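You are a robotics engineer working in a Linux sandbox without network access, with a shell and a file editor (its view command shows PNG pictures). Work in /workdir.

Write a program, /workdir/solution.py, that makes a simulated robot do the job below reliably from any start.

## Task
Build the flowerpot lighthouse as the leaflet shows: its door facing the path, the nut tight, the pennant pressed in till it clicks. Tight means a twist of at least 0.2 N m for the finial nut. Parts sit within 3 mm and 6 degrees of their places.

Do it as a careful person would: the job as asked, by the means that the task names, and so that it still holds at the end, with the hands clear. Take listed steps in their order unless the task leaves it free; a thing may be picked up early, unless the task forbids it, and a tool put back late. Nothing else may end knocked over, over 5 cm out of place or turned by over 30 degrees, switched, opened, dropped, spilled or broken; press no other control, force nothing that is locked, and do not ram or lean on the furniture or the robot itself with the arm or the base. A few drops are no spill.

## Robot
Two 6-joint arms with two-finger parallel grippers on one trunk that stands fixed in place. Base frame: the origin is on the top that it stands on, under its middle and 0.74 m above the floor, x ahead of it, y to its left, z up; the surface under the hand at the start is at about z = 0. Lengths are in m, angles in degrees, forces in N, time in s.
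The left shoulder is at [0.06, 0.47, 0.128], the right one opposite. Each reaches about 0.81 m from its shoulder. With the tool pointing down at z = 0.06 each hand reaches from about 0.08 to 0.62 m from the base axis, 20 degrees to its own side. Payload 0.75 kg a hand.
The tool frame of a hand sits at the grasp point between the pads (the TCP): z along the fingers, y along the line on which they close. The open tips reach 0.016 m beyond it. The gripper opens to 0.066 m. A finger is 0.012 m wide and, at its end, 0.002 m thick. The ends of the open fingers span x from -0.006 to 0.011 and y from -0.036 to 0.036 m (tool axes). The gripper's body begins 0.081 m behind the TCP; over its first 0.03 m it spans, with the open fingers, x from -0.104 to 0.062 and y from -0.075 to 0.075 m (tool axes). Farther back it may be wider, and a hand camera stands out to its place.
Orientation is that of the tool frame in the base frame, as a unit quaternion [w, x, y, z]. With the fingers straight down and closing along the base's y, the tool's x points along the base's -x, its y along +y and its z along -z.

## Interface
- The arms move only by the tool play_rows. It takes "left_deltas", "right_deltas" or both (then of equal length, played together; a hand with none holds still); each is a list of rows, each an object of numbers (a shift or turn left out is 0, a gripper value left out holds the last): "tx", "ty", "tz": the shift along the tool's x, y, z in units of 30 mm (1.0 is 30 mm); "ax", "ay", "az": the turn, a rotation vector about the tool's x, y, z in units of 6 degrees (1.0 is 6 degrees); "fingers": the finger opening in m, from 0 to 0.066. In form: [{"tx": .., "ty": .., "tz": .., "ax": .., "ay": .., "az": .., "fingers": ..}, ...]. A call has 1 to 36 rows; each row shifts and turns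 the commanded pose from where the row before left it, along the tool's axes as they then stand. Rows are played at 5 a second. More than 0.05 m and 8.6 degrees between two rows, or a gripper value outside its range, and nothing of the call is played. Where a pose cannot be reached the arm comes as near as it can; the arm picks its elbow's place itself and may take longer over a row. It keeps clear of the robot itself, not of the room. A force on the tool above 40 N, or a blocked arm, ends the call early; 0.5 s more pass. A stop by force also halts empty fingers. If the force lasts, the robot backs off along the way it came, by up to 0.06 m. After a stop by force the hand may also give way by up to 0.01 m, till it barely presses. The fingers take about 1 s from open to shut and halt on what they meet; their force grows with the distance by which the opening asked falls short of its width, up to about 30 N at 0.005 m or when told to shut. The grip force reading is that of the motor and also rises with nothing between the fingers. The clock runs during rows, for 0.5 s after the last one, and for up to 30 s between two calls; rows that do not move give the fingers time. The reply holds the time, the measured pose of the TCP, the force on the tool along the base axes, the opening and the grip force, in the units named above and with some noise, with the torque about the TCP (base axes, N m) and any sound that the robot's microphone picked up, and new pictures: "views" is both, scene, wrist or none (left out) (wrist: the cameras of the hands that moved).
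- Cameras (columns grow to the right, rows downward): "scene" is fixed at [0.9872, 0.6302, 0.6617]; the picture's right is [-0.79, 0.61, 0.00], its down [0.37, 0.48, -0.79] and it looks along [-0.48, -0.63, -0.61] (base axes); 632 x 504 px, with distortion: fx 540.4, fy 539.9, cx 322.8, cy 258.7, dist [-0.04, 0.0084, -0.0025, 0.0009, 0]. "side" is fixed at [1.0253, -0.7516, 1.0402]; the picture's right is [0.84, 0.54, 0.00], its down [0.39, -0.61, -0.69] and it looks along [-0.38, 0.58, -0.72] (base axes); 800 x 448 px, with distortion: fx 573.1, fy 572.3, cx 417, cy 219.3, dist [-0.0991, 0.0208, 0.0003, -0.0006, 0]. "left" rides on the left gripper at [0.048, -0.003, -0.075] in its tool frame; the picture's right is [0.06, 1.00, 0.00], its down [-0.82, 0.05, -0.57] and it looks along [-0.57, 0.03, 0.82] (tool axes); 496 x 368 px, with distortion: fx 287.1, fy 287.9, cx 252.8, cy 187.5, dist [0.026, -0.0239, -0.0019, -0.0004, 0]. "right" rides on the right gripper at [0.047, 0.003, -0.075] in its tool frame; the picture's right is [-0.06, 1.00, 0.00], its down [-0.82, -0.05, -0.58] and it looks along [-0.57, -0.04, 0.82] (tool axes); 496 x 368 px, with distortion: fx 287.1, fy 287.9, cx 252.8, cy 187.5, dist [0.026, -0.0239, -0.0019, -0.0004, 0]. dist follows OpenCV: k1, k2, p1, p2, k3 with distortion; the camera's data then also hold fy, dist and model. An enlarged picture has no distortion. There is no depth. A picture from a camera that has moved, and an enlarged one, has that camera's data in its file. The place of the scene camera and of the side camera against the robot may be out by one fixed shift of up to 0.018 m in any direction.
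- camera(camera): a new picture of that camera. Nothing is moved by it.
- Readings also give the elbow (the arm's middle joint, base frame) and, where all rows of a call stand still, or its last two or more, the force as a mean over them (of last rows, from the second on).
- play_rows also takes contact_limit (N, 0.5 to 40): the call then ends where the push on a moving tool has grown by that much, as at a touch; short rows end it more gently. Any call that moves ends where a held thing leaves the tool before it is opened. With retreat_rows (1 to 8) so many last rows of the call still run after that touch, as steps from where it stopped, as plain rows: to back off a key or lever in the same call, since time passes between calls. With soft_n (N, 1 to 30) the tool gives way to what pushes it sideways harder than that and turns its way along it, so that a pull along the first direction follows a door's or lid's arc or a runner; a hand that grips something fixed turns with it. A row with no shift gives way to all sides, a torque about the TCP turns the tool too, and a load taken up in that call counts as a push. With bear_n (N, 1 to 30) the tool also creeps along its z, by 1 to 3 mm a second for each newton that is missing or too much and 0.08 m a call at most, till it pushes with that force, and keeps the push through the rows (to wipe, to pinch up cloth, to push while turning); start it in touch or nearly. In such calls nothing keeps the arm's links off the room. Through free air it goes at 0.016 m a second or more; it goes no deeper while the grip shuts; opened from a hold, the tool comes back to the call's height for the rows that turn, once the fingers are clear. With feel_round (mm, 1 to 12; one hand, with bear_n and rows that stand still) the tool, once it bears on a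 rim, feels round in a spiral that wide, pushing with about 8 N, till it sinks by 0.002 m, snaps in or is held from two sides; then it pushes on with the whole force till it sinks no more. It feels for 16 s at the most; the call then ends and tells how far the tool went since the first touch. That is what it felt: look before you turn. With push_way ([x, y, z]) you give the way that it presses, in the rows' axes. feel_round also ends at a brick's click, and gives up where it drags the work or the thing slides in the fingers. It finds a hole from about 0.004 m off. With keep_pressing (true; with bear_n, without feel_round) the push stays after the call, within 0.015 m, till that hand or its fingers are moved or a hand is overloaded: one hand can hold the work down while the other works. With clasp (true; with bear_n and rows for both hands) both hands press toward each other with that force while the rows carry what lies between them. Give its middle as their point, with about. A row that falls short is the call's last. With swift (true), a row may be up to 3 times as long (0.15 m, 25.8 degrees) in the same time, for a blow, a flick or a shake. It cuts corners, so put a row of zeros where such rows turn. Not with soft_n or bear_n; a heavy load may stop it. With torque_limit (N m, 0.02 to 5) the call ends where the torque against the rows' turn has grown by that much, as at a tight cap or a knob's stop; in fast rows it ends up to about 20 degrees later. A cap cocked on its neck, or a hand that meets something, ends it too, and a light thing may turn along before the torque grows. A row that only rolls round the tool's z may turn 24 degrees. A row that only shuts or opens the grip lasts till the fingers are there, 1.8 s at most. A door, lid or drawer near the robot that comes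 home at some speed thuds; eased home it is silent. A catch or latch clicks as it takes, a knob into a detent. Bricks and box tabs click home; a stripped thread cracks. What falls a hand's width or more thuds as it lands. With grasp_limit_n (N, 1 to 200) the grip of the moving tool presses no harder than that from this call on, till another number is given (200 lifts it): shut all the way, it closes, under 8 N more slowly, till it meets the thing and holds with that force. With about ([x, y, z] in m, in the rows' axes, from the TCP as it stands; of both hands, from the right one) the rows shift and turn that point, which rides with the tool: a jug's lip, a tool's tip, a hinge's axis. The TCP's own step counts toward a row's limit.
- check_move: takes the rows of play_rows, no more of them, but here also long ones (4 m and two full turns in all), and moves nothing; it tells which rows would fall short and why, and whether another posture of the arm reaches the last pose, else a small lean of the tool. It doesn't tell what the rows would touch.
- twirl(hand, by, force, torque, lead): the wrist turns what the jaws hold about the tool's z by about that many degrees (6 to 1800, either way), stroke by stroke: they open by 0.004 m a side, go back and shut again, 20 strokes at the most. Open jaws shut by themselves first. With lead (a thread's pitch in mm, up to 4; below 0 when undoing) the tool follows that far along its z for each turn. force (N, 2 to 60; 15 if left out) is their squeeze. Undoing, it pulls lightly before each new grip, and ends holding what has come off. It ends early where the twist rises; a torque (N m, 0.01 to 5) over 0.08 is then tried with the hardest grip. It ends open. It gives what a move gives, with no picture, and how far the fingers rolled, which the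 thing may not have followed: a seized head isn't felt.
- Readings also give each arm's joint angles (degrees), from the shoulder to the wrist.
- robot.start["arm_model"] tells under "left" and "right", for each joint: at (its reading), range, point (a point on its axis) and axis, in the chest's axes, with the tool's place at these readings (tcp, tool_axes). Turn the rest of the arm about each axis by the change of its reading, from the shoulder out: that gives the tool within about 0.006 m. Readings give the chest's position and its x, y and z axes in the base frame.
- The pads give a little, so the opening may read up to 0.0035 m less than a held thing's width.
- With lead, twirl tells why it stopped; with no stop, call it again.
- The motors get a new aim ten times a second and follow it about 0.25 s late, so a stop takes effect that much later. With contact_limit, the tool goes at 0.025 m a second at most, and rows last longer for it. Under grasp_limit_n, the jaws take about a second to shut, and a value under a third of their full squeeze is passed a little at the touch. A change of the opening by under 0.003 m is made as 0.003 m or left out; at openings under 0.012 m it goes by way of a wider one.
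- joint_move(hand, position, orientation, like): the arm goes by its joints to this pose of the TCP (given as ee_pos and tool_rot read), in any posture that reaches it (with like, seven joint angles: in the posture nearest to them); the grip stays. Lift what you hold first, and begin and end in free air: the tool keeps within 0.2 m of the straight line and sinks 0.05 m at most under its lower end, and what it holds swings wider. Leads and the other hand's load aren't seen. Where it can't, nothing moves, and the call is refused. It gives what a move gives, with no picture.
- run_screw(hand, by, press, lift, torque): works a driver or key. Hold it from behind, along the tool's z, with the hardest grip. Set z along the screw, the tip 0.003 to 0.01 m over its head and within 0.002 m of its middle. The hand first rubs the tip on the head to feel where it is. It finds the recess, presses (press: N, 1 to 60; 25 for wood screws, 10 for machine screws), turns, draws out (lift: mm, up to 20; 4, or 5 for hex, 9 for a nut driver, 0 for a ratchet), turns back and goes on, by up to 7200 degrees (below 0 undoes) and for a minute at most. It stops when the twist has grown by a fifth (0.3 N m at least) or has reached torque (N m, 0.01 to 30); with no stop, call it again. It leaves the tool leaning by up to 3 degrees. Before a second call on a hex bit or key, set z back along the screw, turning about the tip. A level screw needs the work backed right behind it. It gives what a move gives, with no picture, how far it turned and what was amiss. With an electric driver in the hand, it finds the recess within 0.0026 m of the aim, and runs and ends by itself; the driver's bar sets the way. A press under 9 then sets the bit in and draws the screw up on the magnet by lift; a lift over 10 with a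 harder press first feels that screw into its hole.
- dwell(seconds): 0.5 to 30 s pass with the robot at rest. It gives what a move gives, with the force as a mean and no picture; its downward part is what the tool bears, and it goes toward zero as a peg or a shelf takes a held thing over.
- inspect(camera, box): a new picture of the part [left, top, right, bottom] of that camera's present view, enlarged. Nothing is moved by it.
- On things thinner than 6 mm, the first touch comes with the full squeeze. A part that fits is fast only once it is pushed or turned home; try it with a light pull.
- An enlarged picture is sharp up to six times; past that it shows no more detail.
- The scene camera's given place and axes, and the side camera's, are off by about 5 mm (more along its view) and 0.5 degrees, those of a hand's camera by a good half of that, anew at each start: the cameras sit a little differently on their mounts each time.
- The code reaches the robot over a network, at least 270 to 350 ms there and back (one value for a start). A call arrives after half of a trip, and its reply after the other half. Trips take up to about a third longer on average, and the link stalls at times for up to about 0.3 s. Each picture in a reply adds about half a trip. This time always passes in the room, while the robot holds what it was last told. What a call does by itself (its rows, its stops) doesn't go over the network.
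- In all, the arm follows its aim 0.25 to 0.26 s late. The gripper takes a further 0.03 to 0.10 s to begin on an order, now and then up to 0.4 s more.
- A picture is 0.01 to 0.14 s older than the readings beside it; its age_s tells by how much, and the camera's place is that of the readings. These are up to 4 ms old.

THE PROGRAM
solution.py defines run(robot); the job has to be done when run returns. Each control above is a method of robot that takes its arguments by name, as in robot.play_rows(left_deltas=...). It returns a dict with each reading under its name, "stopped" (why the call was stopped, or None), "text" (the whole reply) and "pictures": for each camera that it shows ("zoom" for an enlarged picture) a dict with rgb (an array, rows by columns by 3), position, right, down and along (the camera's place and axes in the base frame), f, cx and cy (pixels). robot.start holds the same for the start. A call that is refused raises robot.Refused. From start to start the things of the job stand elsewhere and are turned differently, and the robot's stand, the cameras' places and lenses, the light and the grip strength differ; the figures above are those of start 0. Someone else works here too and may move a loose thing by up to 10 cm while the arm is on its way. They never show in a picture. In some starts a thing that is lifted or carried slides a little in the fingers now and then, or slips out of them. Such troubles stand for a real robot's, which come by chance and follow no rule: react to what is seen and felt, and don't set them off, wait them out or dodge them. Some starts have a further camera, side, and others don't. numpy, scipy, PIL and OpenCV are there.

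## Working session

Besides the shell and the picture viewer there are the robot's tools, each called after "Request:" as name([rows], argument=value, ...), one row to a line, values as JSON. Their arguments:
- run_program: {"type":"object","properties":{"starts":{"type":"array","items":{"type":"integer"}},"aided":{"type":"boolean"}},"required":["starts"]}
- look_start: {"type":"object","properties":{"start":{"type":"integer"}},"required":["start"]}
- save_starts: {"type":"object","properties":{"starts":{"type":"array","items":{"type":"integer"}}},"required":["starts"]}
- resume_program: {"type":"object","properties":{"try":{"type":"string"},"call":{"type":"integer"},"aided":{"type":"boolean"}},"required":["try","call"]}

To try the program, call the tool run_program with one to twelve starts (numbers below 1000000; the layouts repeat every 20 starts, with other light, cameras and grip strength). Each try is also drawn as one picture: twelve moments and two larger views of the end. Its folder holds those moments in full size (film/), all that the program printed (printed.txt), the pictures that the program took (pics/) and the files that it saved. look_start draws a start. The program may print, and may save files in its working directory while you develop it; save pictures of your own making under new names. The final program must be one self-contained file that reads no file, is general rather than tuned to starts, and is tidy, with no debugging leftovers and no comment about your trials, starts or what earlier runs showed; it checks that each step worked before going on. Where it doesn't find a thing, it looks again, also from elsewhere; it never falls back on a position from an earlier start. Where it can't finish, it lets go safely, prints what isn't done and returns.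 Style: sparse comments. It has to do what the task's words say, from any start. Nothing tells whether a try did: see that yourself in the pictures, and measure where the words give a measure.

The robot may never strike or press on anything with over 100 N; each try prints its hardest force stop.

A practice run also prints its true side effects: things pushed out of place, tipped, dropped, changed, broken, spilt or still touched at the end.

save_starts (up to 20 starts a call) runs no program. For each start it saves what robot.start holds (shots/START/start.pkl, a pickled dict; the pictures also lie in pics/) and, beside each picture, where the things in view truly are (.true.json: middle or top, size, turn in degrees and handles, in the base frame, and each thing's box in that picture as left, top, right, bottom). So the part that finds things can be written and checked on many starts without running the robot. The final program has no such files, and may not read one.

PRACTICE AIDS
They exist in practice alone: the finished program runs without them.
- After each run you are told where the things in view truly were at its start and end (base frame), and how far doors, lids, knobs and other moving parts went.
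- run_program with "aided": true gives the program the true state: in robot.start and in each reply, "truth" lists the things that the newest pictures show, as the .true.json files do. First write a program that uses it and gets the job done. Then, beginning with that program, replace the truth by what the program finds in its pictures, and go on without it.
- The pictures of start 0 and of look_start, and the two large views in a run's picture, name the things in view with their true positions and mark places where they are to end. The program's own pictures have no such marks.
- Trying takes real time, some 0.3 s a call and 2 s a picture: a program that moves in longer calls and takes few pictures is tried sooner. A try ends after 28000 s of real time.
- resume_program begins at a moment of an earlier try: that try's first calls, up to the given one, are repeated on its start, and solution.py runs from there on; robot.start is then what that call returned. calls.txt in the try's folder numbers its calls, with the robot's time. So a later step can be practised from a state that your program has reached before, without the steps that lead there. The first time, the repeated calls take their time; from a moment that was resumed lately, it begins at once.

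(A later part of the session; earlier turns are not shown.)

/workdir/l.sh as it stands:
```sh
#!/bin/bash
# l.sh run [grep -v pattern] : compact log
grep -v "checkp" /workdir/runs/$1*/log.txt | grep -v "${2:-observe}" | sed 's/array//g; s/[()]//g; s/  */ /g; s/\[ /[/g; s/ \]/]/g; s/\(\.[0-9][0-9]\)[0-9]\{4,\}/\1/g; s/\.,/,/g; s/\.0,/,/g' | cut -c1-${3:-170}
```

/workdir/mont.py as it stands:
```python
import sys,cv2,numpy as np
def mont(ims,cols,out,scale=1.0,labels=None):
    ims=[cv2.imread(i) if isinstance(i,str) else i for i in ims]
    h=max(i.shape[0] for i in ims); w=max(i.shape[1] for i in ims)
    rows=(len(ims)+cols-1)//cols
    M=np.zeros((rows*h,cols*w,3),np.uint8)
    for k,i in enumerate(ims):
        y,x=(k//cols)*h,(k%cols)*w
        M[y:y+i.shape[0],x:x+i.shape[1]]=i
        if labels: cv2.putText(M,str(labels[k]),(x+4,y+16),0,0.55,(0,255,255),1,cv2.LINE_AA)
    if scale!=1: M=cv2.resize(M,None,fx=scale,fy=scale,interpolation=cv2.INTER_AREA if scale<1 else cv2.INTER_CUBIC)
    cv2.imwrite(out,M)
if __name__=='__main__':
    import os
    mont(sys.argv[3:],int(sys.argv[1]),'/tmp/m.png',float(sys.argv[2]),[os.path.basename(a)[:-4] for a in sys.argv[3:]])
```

```bash
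cd /workdir && ./l.sh 042_start1001 xxx 190 | awk -F'[[ ]' '$2>=620 && $2<=935' | grep -v "observe1 .*nut.: 0.[6-9]" | cut -c1-190 | head -60; grep " tree " runs/042_start1001/review.txt | tail -5; ls runs/042_start1001/dbg | awk -F_ '$1>640 && $1<940' | tr '\n' ' '
```

```text
[620 1138s] wind [-0. 0. 4.9] [23.8 23.4] [0. 0. 0. 0. 0. 0.] False [-4.9 3.8 -0.7] [-17. -1. 3.] [] []
[630 1166s] wind [-0. -0. 4.5] [25. 25.] [0. 0. 0. 0. 0. 0.] False [-5. 3.6 -2.3] [-6. 6. 9.] [] []
[640 1193s] wind [-0. 0. 4.1] [24.2 23.4] [0. 0. 0. 0. 0. 0.] False [2.7 -1.1 -0.1] [13. -2. 1.] [] []
[650 1221s] wind [-0. 0. 3.7] [25. 25.] [0. 0. 0. 0. 0. 0.] False [-5.5 4.9 -3.8] [-7. -10. -3.] [] []
[658 1245s] wind [0. 0. 3.3] [24.2 23.4] [0. 0. 0. 0. 0. 0.] False [0. 0.7 -0.6] [-9. -7. 5.] [] []
[666 1269s] wind [-0. -0. 2.9] [25. 25.] [0. 0. 0. 0. 0. 0.] False [1.8 1.8 0.7] [13. 8. 1.] [] []
[673 1291s] wind [0. -0. 2.5] [24.2 23.4] [0. 0. 0. 0. 0. 0.] False [-0.2 0.2 1.1] [-7. -7. 5.] [] []
[681 1315s] wind [0. 0. 2.1] [25. 25.] [0. 0. 0. 0. 0. 0.] False [0.4 0.2 -0.2] [-6. 0. 7.] [] []
[691 1342s] wind [-0. -0. 1.7] [24.2 23.4] [0. 0. 0. 0. 0. 0.] False [-2.4 1.6 -2.1] [3. -3. 9.] [] []
[700 1368s] wind [0. 0. 1.3] [25. 25.] [0. 0. 0. 0. 0. 0.] False [-2.5 3.1 -2.4] [-3. 4. -1.] [] []
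[712 1390s] observe1 left {'base': 0.66} moved [-0.2 0.1 -0.3 0.6 0.7 0.2]
[716 1397s] observe1 left {'base': 0.67} moved [0.2 -0.2 -0.1 -0.5 -0.6 -0.4]
[720 1406s] observe1 left {'base': 0.65} moved [0.1 -0.2 0. 0.1 0.1 0.2]
[724 1414s] observe1 left {'base': 0.65} moved [-0. 0.3 0.3 0.4 -0.8 -0.4]
[728 1422s] observe1 left {'base': 0.64} moved [0.3 -0.2 0.2 -0.3 0.4 0.2]
[728 1422s] wind [0. 0. 0.9] [24.2 24.2 24.2 23.4 23.4 23.4] [-0.7 -0.5 -0.1 -0.1 0.2 0.] False [-3.2 2.1 -2.5] [2. -4. 1.] [] []
[740 1450s] observe1 left {'base': 0.67} moved [0. 0.2 -0.2 0.6 0.2 0.3]
[744 1458s] observe1 left {'base': 0.66} moved [0.5 -0.5 -0.1 -0.4 -0.4 -0.5]
[748 1467s] observe1 left {'base': 0.65} moved [-0.2 0. 0.1 0.1 0.2 0.2]
[752 1475s] observe1 left {'base': 0.65} moved [0. 0.1 0.3 0.1 -0.1 -0.1]
[756 1484s] observe1 left {'base': 0.64} moved [-0. -0. 0.2 0. -0.2 -0.1]
[756 1484s] wind [0. 0. 0.5] [25. 25. 25. 25. 25. 25.] [-0.6 -0.5 -0.1 -0.1 0.2 0.1] False [0.2 -0.2 -0.3] [3. 5. 3.] [] []
[769 1513s] observe1 left {'base': 0.67} moved [0. 0.2 -0.4 0.5 0.3 0.4]
[773 1522s] observe1 left {'base': 0.66} moved [0.5 -0.4 -0.1 -0.4 -0.3 -0.5]
[777 1532s] observe1 left {'base': 0.65} moved [-0.1 -0.1 -0. 0.2 0.1 0.1]
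[781 1541s] observe1 left {'base': 0.65} moved [-0.1 0.1 0.5 0.1 -0.3 -0.1]
[785 1551s] observe1 left {'base': 0.64} moved [0.1 0.1 0.2 0. -0.1 0.]
[785 1551s] wind [0. 0. 0.1] [24.6 24.2 24.2 24.2 23.4 23.4] [-0.7 -0.4 -0.1 -0.1 0.2 0.1] False [1.4 -0.5 -0.9] [-6. -5. 4.] [] []
[798 1581s] observe1 left {'base': 0.67} moved [-0.2 -0.1 -0.4 0.4 0.4 0.6]
[802 1589s] observe1 left {'base': 0.66} moved [0.5 -0.3 -0.4 -0.3 -0.2 -0.5]
[806 1598s] observe1 left {'base': 0.65} moved [-0.1 0.2 0.3 0.1 0.3 0.3]
[810 1607s] observe1 left {'base': 0.65} moved [-0.1 -0.1 0.3 0.1 -0.2 -0.1]
[814 1616s] observe1 left {'base': 0.64} moved [0.3 0.3 0.1 -0. -0.2 -0.]
[814 1616s] wind [0. 0. -0.3] [25. 25. 25. 25. 25. 25.] [-0.4 -0.6 -0. -0. 0.2 0.] False [0.6 0.9 0.6] [4. 14. -5.] [] []
[826 1644s] observe1 left {'base': 0.66} moved [0. 0.2 -0.5 0.5 0.4 0.5]
[830 1653s] observe1 left {'base': 0.65} moved [0.3 -0.6 0.1 -0.4 -0.2 -0.5]
[834 1662s] observe1 left {'base': 0.65} moved [-0.1 -0.1 -0. 0.1 0.2 0.2]
[838 1670s] observe1 left {'base': 0.65} moved [-0.1 0.3 0.5 0. -0.2 -0.]
[842 1679s] observe1 left {'base': 0.64} moved [0.1 0.1 0.1 0.1 -0.2 -0.1]
[842 1679s] wind [0. 0. -0.7] [24.6 24.6 24.2 24.2 23.8 23.4] [-0.5 -0.6 -0.1 -0.1 0.2 -0.] False [-0.3 0.7 -0.2] [17. 5. 4.] [] []
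[853 1705s] observe1 left {'base': 0.66} moved [0.2 0.1 -0.3 0.5 0.5 0.6]
[857 1714s] observe1 left {'base': 0.66} moved [0.2 -0.3 0. -0.3 -0.2 -0.5]
[861 1723s] observe1 left {'base': 0.65} moved [-0. -0.2 0.2 -0. 0.2 0.3]
[865 1732s] observe1 left {'base': 0.65} moved [0. 0.1 -0. 0.1 0. 0.]
[869 1740s] observe1 left {'base': 0.63} moved [0.1 0.1 0.1 0. -0.5 -0.3]
[869 1740s] wind [0. 0. -1.] [25. 25. 25. 24.2 23.4 23.4] [-0.3 -0.2 -0.1 -0.1 0.2 0.1] False [1.5 -1.3 -0.9] [10. -3. 10.] [] []
[879 1764s] observe1 left {'base': 0.65} moved [0.1 -0.1 -0.3 0.3 0.5 0.4]
[883 1773s] observe1 left {'base': 0.66} moved [0.3 -0.4 -0.1 -0.2 -0.3 -0.3]
[887 1781s] observe1 left {'base': 0.65} moved [0.1 -0.3 0. -0. 0.3 0.3]
[887 1781s] wind [-0. -0. -1.1] [25. 23.4 23.8 25.] [-0.2 -0.3 0.1 0. 0.1 -0.1] True [-0.5 0. 0.8] [-16. -1. 1.] [] []
[897 1802s] observe1 left {'base': 0.65} moved [-0.1 0.2 -0.1 0.3 0.5 0.3]
[897 1802s] wind [0. -0. -1.1] [23.4 25.] [-0.2 -0.2 0.1 0. 0.1 -0.] True [-0.1 -0.4 0.1] [9. -7. 18.] [] []
[905 1818s] observe1 left {'base': 0.63} moved [-0.2 0. -0.2 -0.3 0.2 -0.1]
[905 1818s] DONE nut [0. 0. -1.1] 0.0 0.0
[907 1818s] ALARM tree 0.12 0.44 174
[909 1818s] find tree 0.25 [494.7 61.9 56.5] 19 was [481.2 64.6 41.2] []
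[911 1818s] find tree 0.41 [403.7 -28.9 34.7] 102 was [481.2 64.6 41.2] []
[934 1839s] find tree 0.71 [513.5 -116.2 10.7] 106 was [481.2 64.6 41.2] []
907 tree 0.12 0.44 174
936 tree 0.0 0.5 0
1038 tree 0.64 0.86 135
1040 tree 0.69 0.82 318
1097 tree 0.72 0.97 176
0645_observe1.jpg 0655_observe1.jpg 0663_observe1.jpg 0671_observe1.jpg 0678_observe1.jpg 0686_observe1.jpg 0696_observe1.jpg 0705_observe1.jpg 0712_observe1.jpg 0716_observe1.jpg 0720_observe1.jpg 0724_observe1.jpg 0728_observe1.jpg 0733_observe1.jpg 0740_observe1.jpg 0744_observe1.jpg 0748_observe1.jpg 0752_observe1.jpg 0756_observe1.jpg 0761_observe1.jpg 0769_observe1.jpg 0773_observe1.jpg 0777_observe1.jpg 0781_observe1.jpg 0785_observe1.jpg 0790_observe1.jpg 0798_observe1.jpg 0802_observe1.jpg 0806_observe1.jpg 0810_observe1.jpg 0814_observe1.jpg 0819_observe1.jpg 0826_observe1.jpg 0830_observe1.jpg 0834_observe1.jpg 0838_observe1.jpg 0842_observe1.jpg 0847_observe1.jpg 0853_observe1.jpg 0857_observe1.jpg 0861_observe1.jpg 0865_observe1.jpg 0869_observe1.jpg 0874_observe1.jpg 0879_observe1.jpg 0883_observe1.jpg 0887_observe1.jpg 0892_observe1.jpg 0897_observe1.jpg 0905_observe1.jpg 0907_alarm.jpg 0909_find.jpg 0911_find.jpg 0934_find.jpg 
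```

```bash
cd /workdir && ./l.sh 042_start1001 "observe1\|wind" 170 | awk -F'[[ ]' '$2<=620' | grep "PLAN\|DONE\|seat\|left at\|!!\|base\|WIND\|first" | cut -c1-120 | head -50; grep " tree " runs/042_start1001/review.txt | tr '\n' ';'; ls runs/042_start1001/dbg | awk -F_ '$1>130 && $1<200' | tr '\n' ' '
```

```text
[22 0s] search base [0.64, 0.63, 0.62, 0.53, 0.21, 0.21, 0.2, 0.18]
[22 0s] search base [0.7, 0.69, 0.69, 0.69, 0.32, 0.25, 0.24, 0.23]
[22 0s] search base [0.68, 0.67, 0.67, 0.56, 0.24, 0.23, 0.23, 0.21]
[22 0s] surveyed ['base', 0.84, 0, 'board', 0.83, 0, 'board', 0.79, 0, 'leaflet', 0.52, 0, 'rack', 0.72, 0, 'large', 0.8
[58 113s] surveyed ['base', 0.75, 0, 'board', 0.79, 0, 'board', 0.71, 0, 'leaflet', 0.5, 0, 'rack', 0.68, 0, 'large', 0.
[62 113s] PLAN base right 0.9 lean 52 0 190.0 140 140 [434.3 4.9 0.]
[85 177s] base [-0.9 3.9 0.1 -0. 0. -1.2]
[85 177s] PLAN tree left 0.2 lean 15 0 25.0 270 90 [473.7 68.5 10.2]
[115 233s] seat [0.1 -0.1 1.8] [-0.1 0.5 0.3]
[121 242s] left at [-0.2 0.2 -0.2] 0.26
[121 242s] DONE tree [-0.2 0.2 -0.2] 0.31 179.73
[127 242s] PLAN hut left 0.2 lean 30 0 18.0 270 90 [372.3 -29.1 22.8]
[155 297s] seat [-0.1 0.8 6.9] [-2. 3.7 4.7]
[161 306s] left at [-0.2 0. 0.3] 0.67
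[161 306s] DONE hut [-0.2 0. 0.3] 0.64 -179.93
[167 306s] PLAN large right 1.6 lean 47 0 54.0 170 170 [433.6 8.6 23.4]
[192 366s] seat [-0.4 -0.3 -0.1] [-0.9 -2.1 1.5]
[198 372s] left at [-0.4 0.2 -0.4] 0.05
[205 390s] DONE large [-0.6 0.3 -0.1] 0.14 0.17
[209 390s] PLAN spacer right 0.6 lean 40 0 26.0 260 190 [433.6 8.7 85.4]
[250 469s] seat [-0.3 -0.3 -0.3] [0. 0.6 2.7]
[256 476s] left at [-1.1 0.1 -0.5] 0.17
[256 476s] DONE spacer [-1.1 0.1 -0.5] 0.21 -69.91
[260 476s] PLAN medium right 0.8 lean 47 0 46.0 80 190 [433.4 8.5 74.2]
[292 545s] seat [0.2 -0.4 0.3] [0.6 1.3 -0.6]
[298 551s] left at [-0.4 -0.4 -0.5] 0.30
[298 551s] DONE medium [-0.4 -0.4 -0.5] 0.31 109.58
[302 551s] PLAN spacer right 0.5 lean 40 0 26.0 110 190 [433.3 8.5 128.3]
[332 610s] seat [-0.6 0.5 -0.7] [-0.4 0.8 0.5]
[338 617s] left at [-0.4 0.6 -0.5] 0.11
[338 617s] DONE spacer [-0.4 0.6 -0.5] 0.11 79.80
[342 617s] PLAN small right 0.8 lean 40 0 38.0 100 190 [433.4 8.6 125.2]
[366 668s] seat [0.8 -0.5 0.5] [0. -1.3 -0.6]
[372 675s] left at [0.3 -0.3 -0.5] 0.31
[372 675s] DONE small [0.3 -0.3 -0.5] 0.30 90.01
[376 675s] PLAN saucer left 0.6 lean 40 0 10.0 100 90 [433.6 8.5 171.6]
[404 740s] seat [0.3 0.2 -0.2] [-2.4 1.6 1.1]
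[410 746s] left at [0. 0.3 -0.6] 0.04
[410 746s] DONE saucer [0. 0.3 -0.6] 0.06 -8.94
[416 746s] PLAN bead left 0.8 lean 40 0 15.0 150 90 [433.7 8.3 176.3]
[453 818s] seat [0. 0.1 -0.4] [-1. 1.5 2.2]
[459 824s] left at [-0.5 -1.2 -0.5] 0.44
[459 824s] DONE bead [-0.5 -1.2 -0.5] 0.41 -59.76
[465 824s] PLAN tube left 0.4 lean 40 0 22.0 50 90 [433.7 8.2 176.3]
[505 903s] seat [0.3 -1. 0.2] [-0.1 0.2 0.4]
[511 910s] left at [0.7 -0.4 -0.7] 0.25
[511 910s] DONE tube [0.7 -0.4 -0.7] 0.25 40.87
[517 910s] PLAN roof left 0.4 lean 40 0 10.0 90 90 [433.7 8.2 205.2]
[547 976s] seat [0.1 -0. -0.2] [0.5 -0.8 -1.]
[553 982s] left at [0. 0.1 -0.7] 0.26
60 tree 0.66 0.94 51;62 tree 0.73 0.94 207;123 tree 0.77 0.97 167;125 tree 0.74 0.93 87;163 tree 0.77 0.96 175;165 tree 0.0 0.5 0;207 tree 0.76 0.96 175;209 tree 0.0 0.5 0;258 tree 0.71 0.97 175;260 tree 0.0 0.5 0;300 tree 0.72 0.97 175;302 tree 0.0 0.5 0;340 tree 0.71 0.97 175;342 tree 0.0 0.5 0;374 tree 0.72 0.96 175;376 tree 0.68 0.97 69;412 tree 0.73 0.95 175;416 tree 0.0 0.5 0;461 tree 0.72 0.96 175;465 tree 0.73 0.95 175;513 tree 0.73 0.96 175;517 tree 0.73 0.95 126;555 tree 0.72 0.96 175;559 tree 0.0 0.5 0;907 tree 0.12 0.44 174;936 tree 0.0 0.5 0;1038 tree 0.64 0.86 135;1040 tree 0.69 0.82 318;1097 tree 0.72 0.97 176;0132_observe1.jpg 0141_observe1.jpg 0151_observe1.jpg 0155_observe1.jpg 0161_observe1.jpg 0173_observe1.jpg 0181_observe1.jpg 0186_observe1.jpg 0190_observe1.jpg 0198_observe1.jpg 
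```

```bash
cd /workdir && d=runs/042_start1001/dbg; ./l.sh 042_start1001 xxx 170 | awk -F'[[ ]' '$2>=555 && $2<=622' | cut -c1-150; python3 mont.py 1 0.8 $d/0712_* $d/0897_* $d/0907_*
```

```text
[555 982s] ALARM nut 0.69 0.28 89
[557 982s] find nut 0.8 [463.8 376.8 21.] 0 was [463.8 376.8 21.] []
[559 982s] PLAN nut left 0.6 lean 40 0 10.0 180 90 [433.8 7.9 222.5]
[564 998s] observe1 left {'nut': 0.74} moved [0.3 0. -0.1 0.1 -0. 0.2]
[566 1005s] at grasp [-0.8 0.4 0.1 -0.1 0.1 0.1] [-0.5 0.4 0.]
[567 1007s] shut 23.8 26.0 [-0.8 -0.1 0.] 16.4
[572 1017s] observe1 left {'nut': 0.77, 'base': 0.78} moved [-0.1 -0.1 0.1 -0. 0.1 0.1]
[572 1017s] seen [0.2 -1.1 24.3] 0.52 [0.7 -0.6 -1.1]
[580 1029s] observe1 left {'nut': 0.76, 'base': 0.75} moved [0.1 0.3 0. 0. 0. 0.]
[580 1029s] seen [-0.6 0.2 3.8] 0.41 [0.7 -0.6 -0.9]
[584 1034s] observe1 left {'nut': 0.76, 'base': 0.66} moved [0.2 -0.1 0.1 -0.1 -0. 0.]
[584 1034s] seen [-0.7 -0.1 -2.4] 0.39 [2.1 -1.8 3.6]
[586 1048s] first stroke 40 -90
[586 1048s] seat [-1.6 -0.2 6.6] [-1.6 2. -2.8]
[592 1055s] observe1 left {'nut': 0.77, 'base': 0.68} moved [-0.7 -0.1 0.1 0.1 -0.2 0.2]
[592 1055s] left at [-0.8 0.1 5.7] 0.28
[592 1055s] WIND left 56 0 10.0 -110
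[598 1069s] observe1 left {'base': 0.73, 'nut': 0.78} moved [-0.5 0.4 0.1 -0.1 -0.2 0.1]
[602 1080s] at grasp [0.7 0.7 0.2 -0.1 0.7 -0.2] [-0.8 1.9 -0.6]
[605 1091s] wind [0. -0. 5.7] [24.2 23.4] [0. 0. 0. 0. 0. 0.] False [-2.9 2.1 -3.2] [-1. -18. 3.] [] []
[610 1100s] observe1 left {'base': 0.71, 'nut': 0.82} moved [-0.2 0.1 0. 0. 0.6 0.2]
[613 1116s] wind [-0. -0. 5.2] [25. 25.] [0. 0. 0. 0. 0. 0.] False [-3.4 3.1 -0.6] [-6. -13. 5.] [] []
[618 1124s] observe1 left {'base': 0.71, 'nut': 0.82} moved [0. 0. -0.1 0. 0.1 0.]
[620 1138s] wind [-0. 0. 4.9] [23.8 23.4] [0. 0. 0. 0. 0. 0.] False [-4.9 3.8 -0.7] [-17. -1. 3.] [] []
```

View /tmp/m.png

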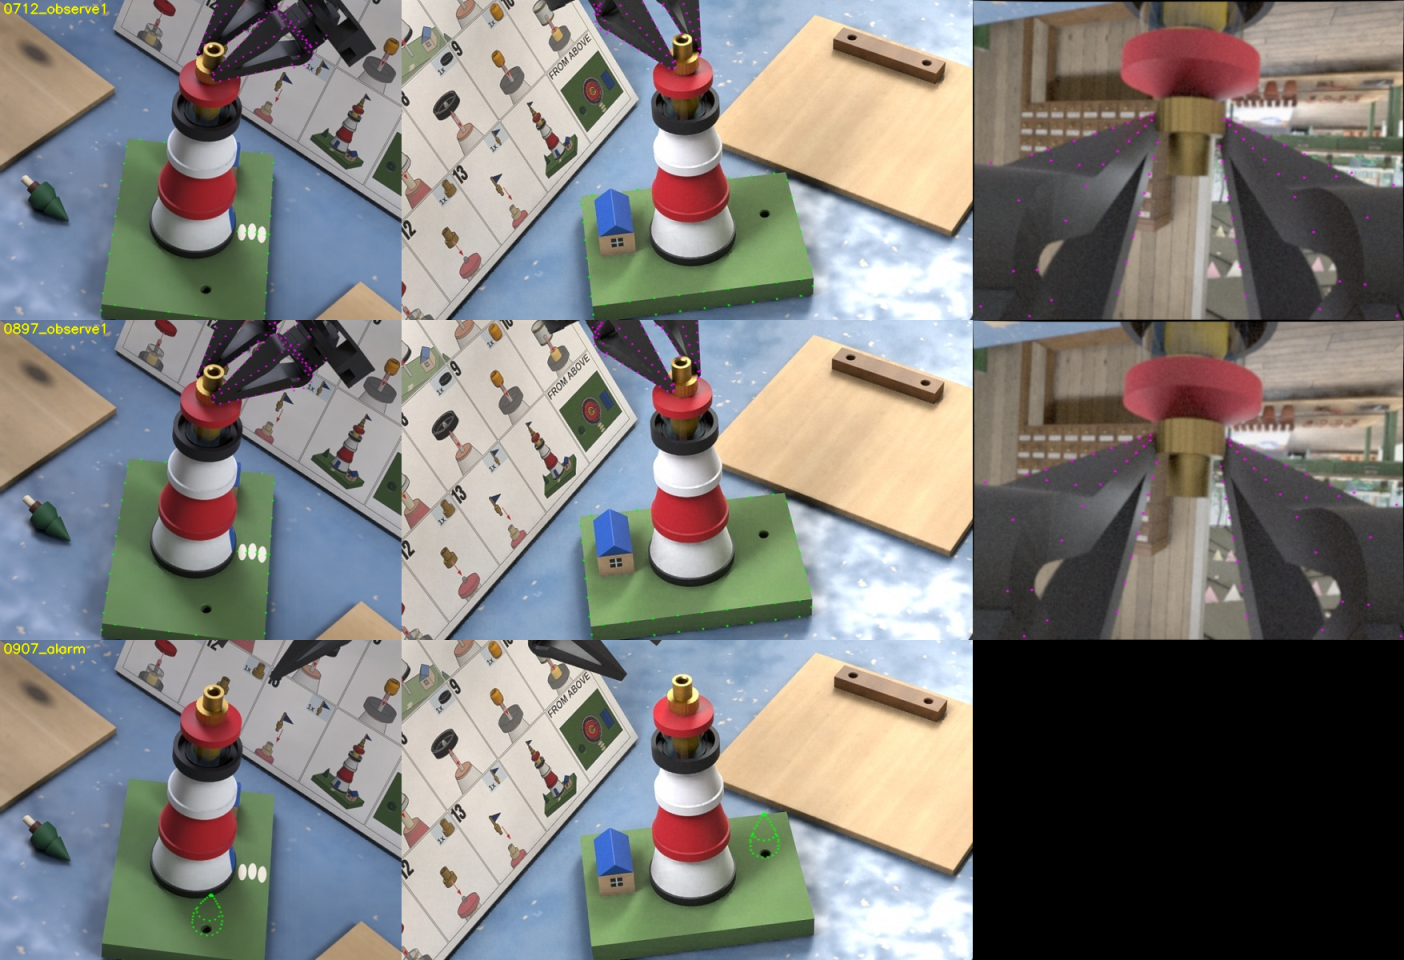

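```bash
cd /workdir && d=runs/042_start1001/dbg; ls runs/042_start1001/film; python3 mont.py 2 0.55 $d/0564_* $d/0572_* $d/0584_* $d/0592_* $d/0598_* $d/0610_* $d/0647_* $d/0645_* $d/0678_* $d/0705_* 2>/dev/null || python3 mont.py 2 0.55 $d/0564_* $d/0572_* $d/0584_* $d/0592_* $d/0598_* $d/0610_* $d/0645_* $d/0705_*; grep -c . runs/042_start1001/calls.txt
```

```text
00_0s.png
01_73s.png
02_120s.png
03_212s.png
04_338s.png
05_542s.png
06_746s.png
07_1029s.png
08_1278s.png
09_1578s.png
10_1839s.png
11_2206s.png
1097
```

View /tmp/m.png

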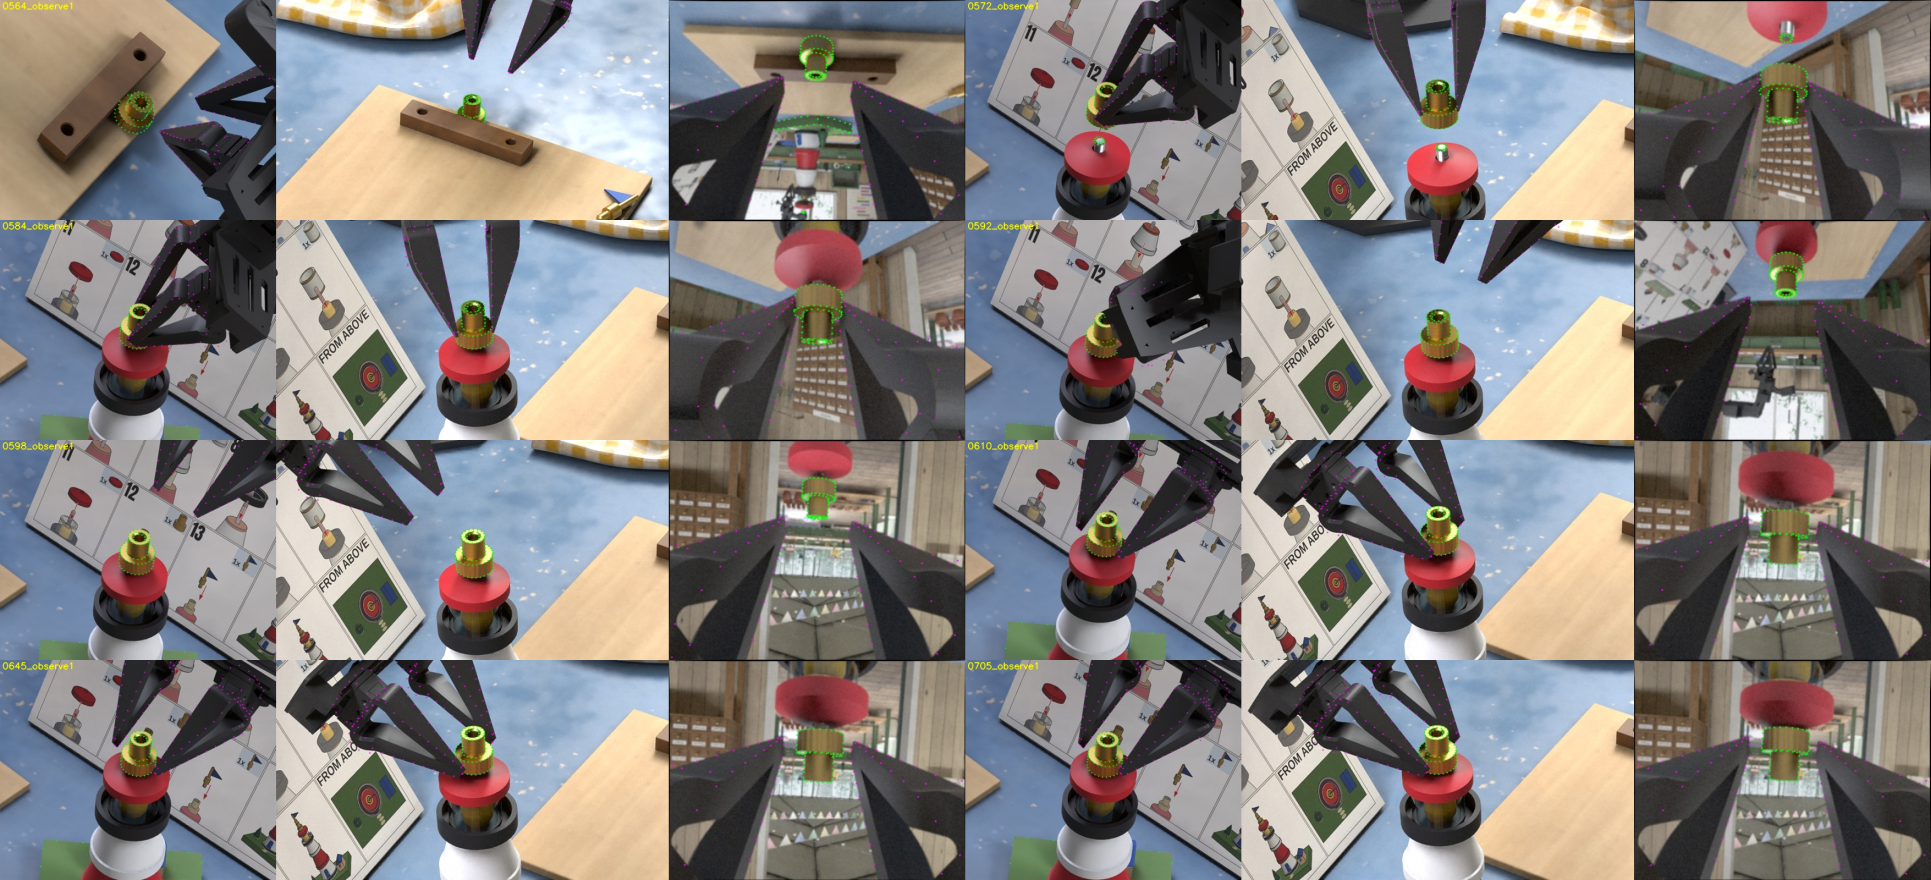

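```bash
cd /workdir && ls && wc -l src/*.py && cat build.sh
```

```text
__pycache__
build.sh
dev
l.sh
mont.py
pics
ref
runs
shots
solution.py
src
start0
v.sh
   277 src/a_geom.py
    70 src/b_shapes.py
   492 src/c_vision.py
   304 src/d_arm.py
   218 src/e_room.py
   196 src/f_survey.py
   329 src/g_plan.py
   430 src/h_job.py
  2316 total
#!/bin/bash
# build.sh dev/exp.py -> development build; build.sh -> final build
cd /workdir
if [ -n "$1" ]; then cat src/*.py dev/harness.py $1 > solution.py; else cat src/*.py | grep -v '# DEV$' > solution.py; fi
python3 -m py_compile solution.py && wc -l solution.py
```

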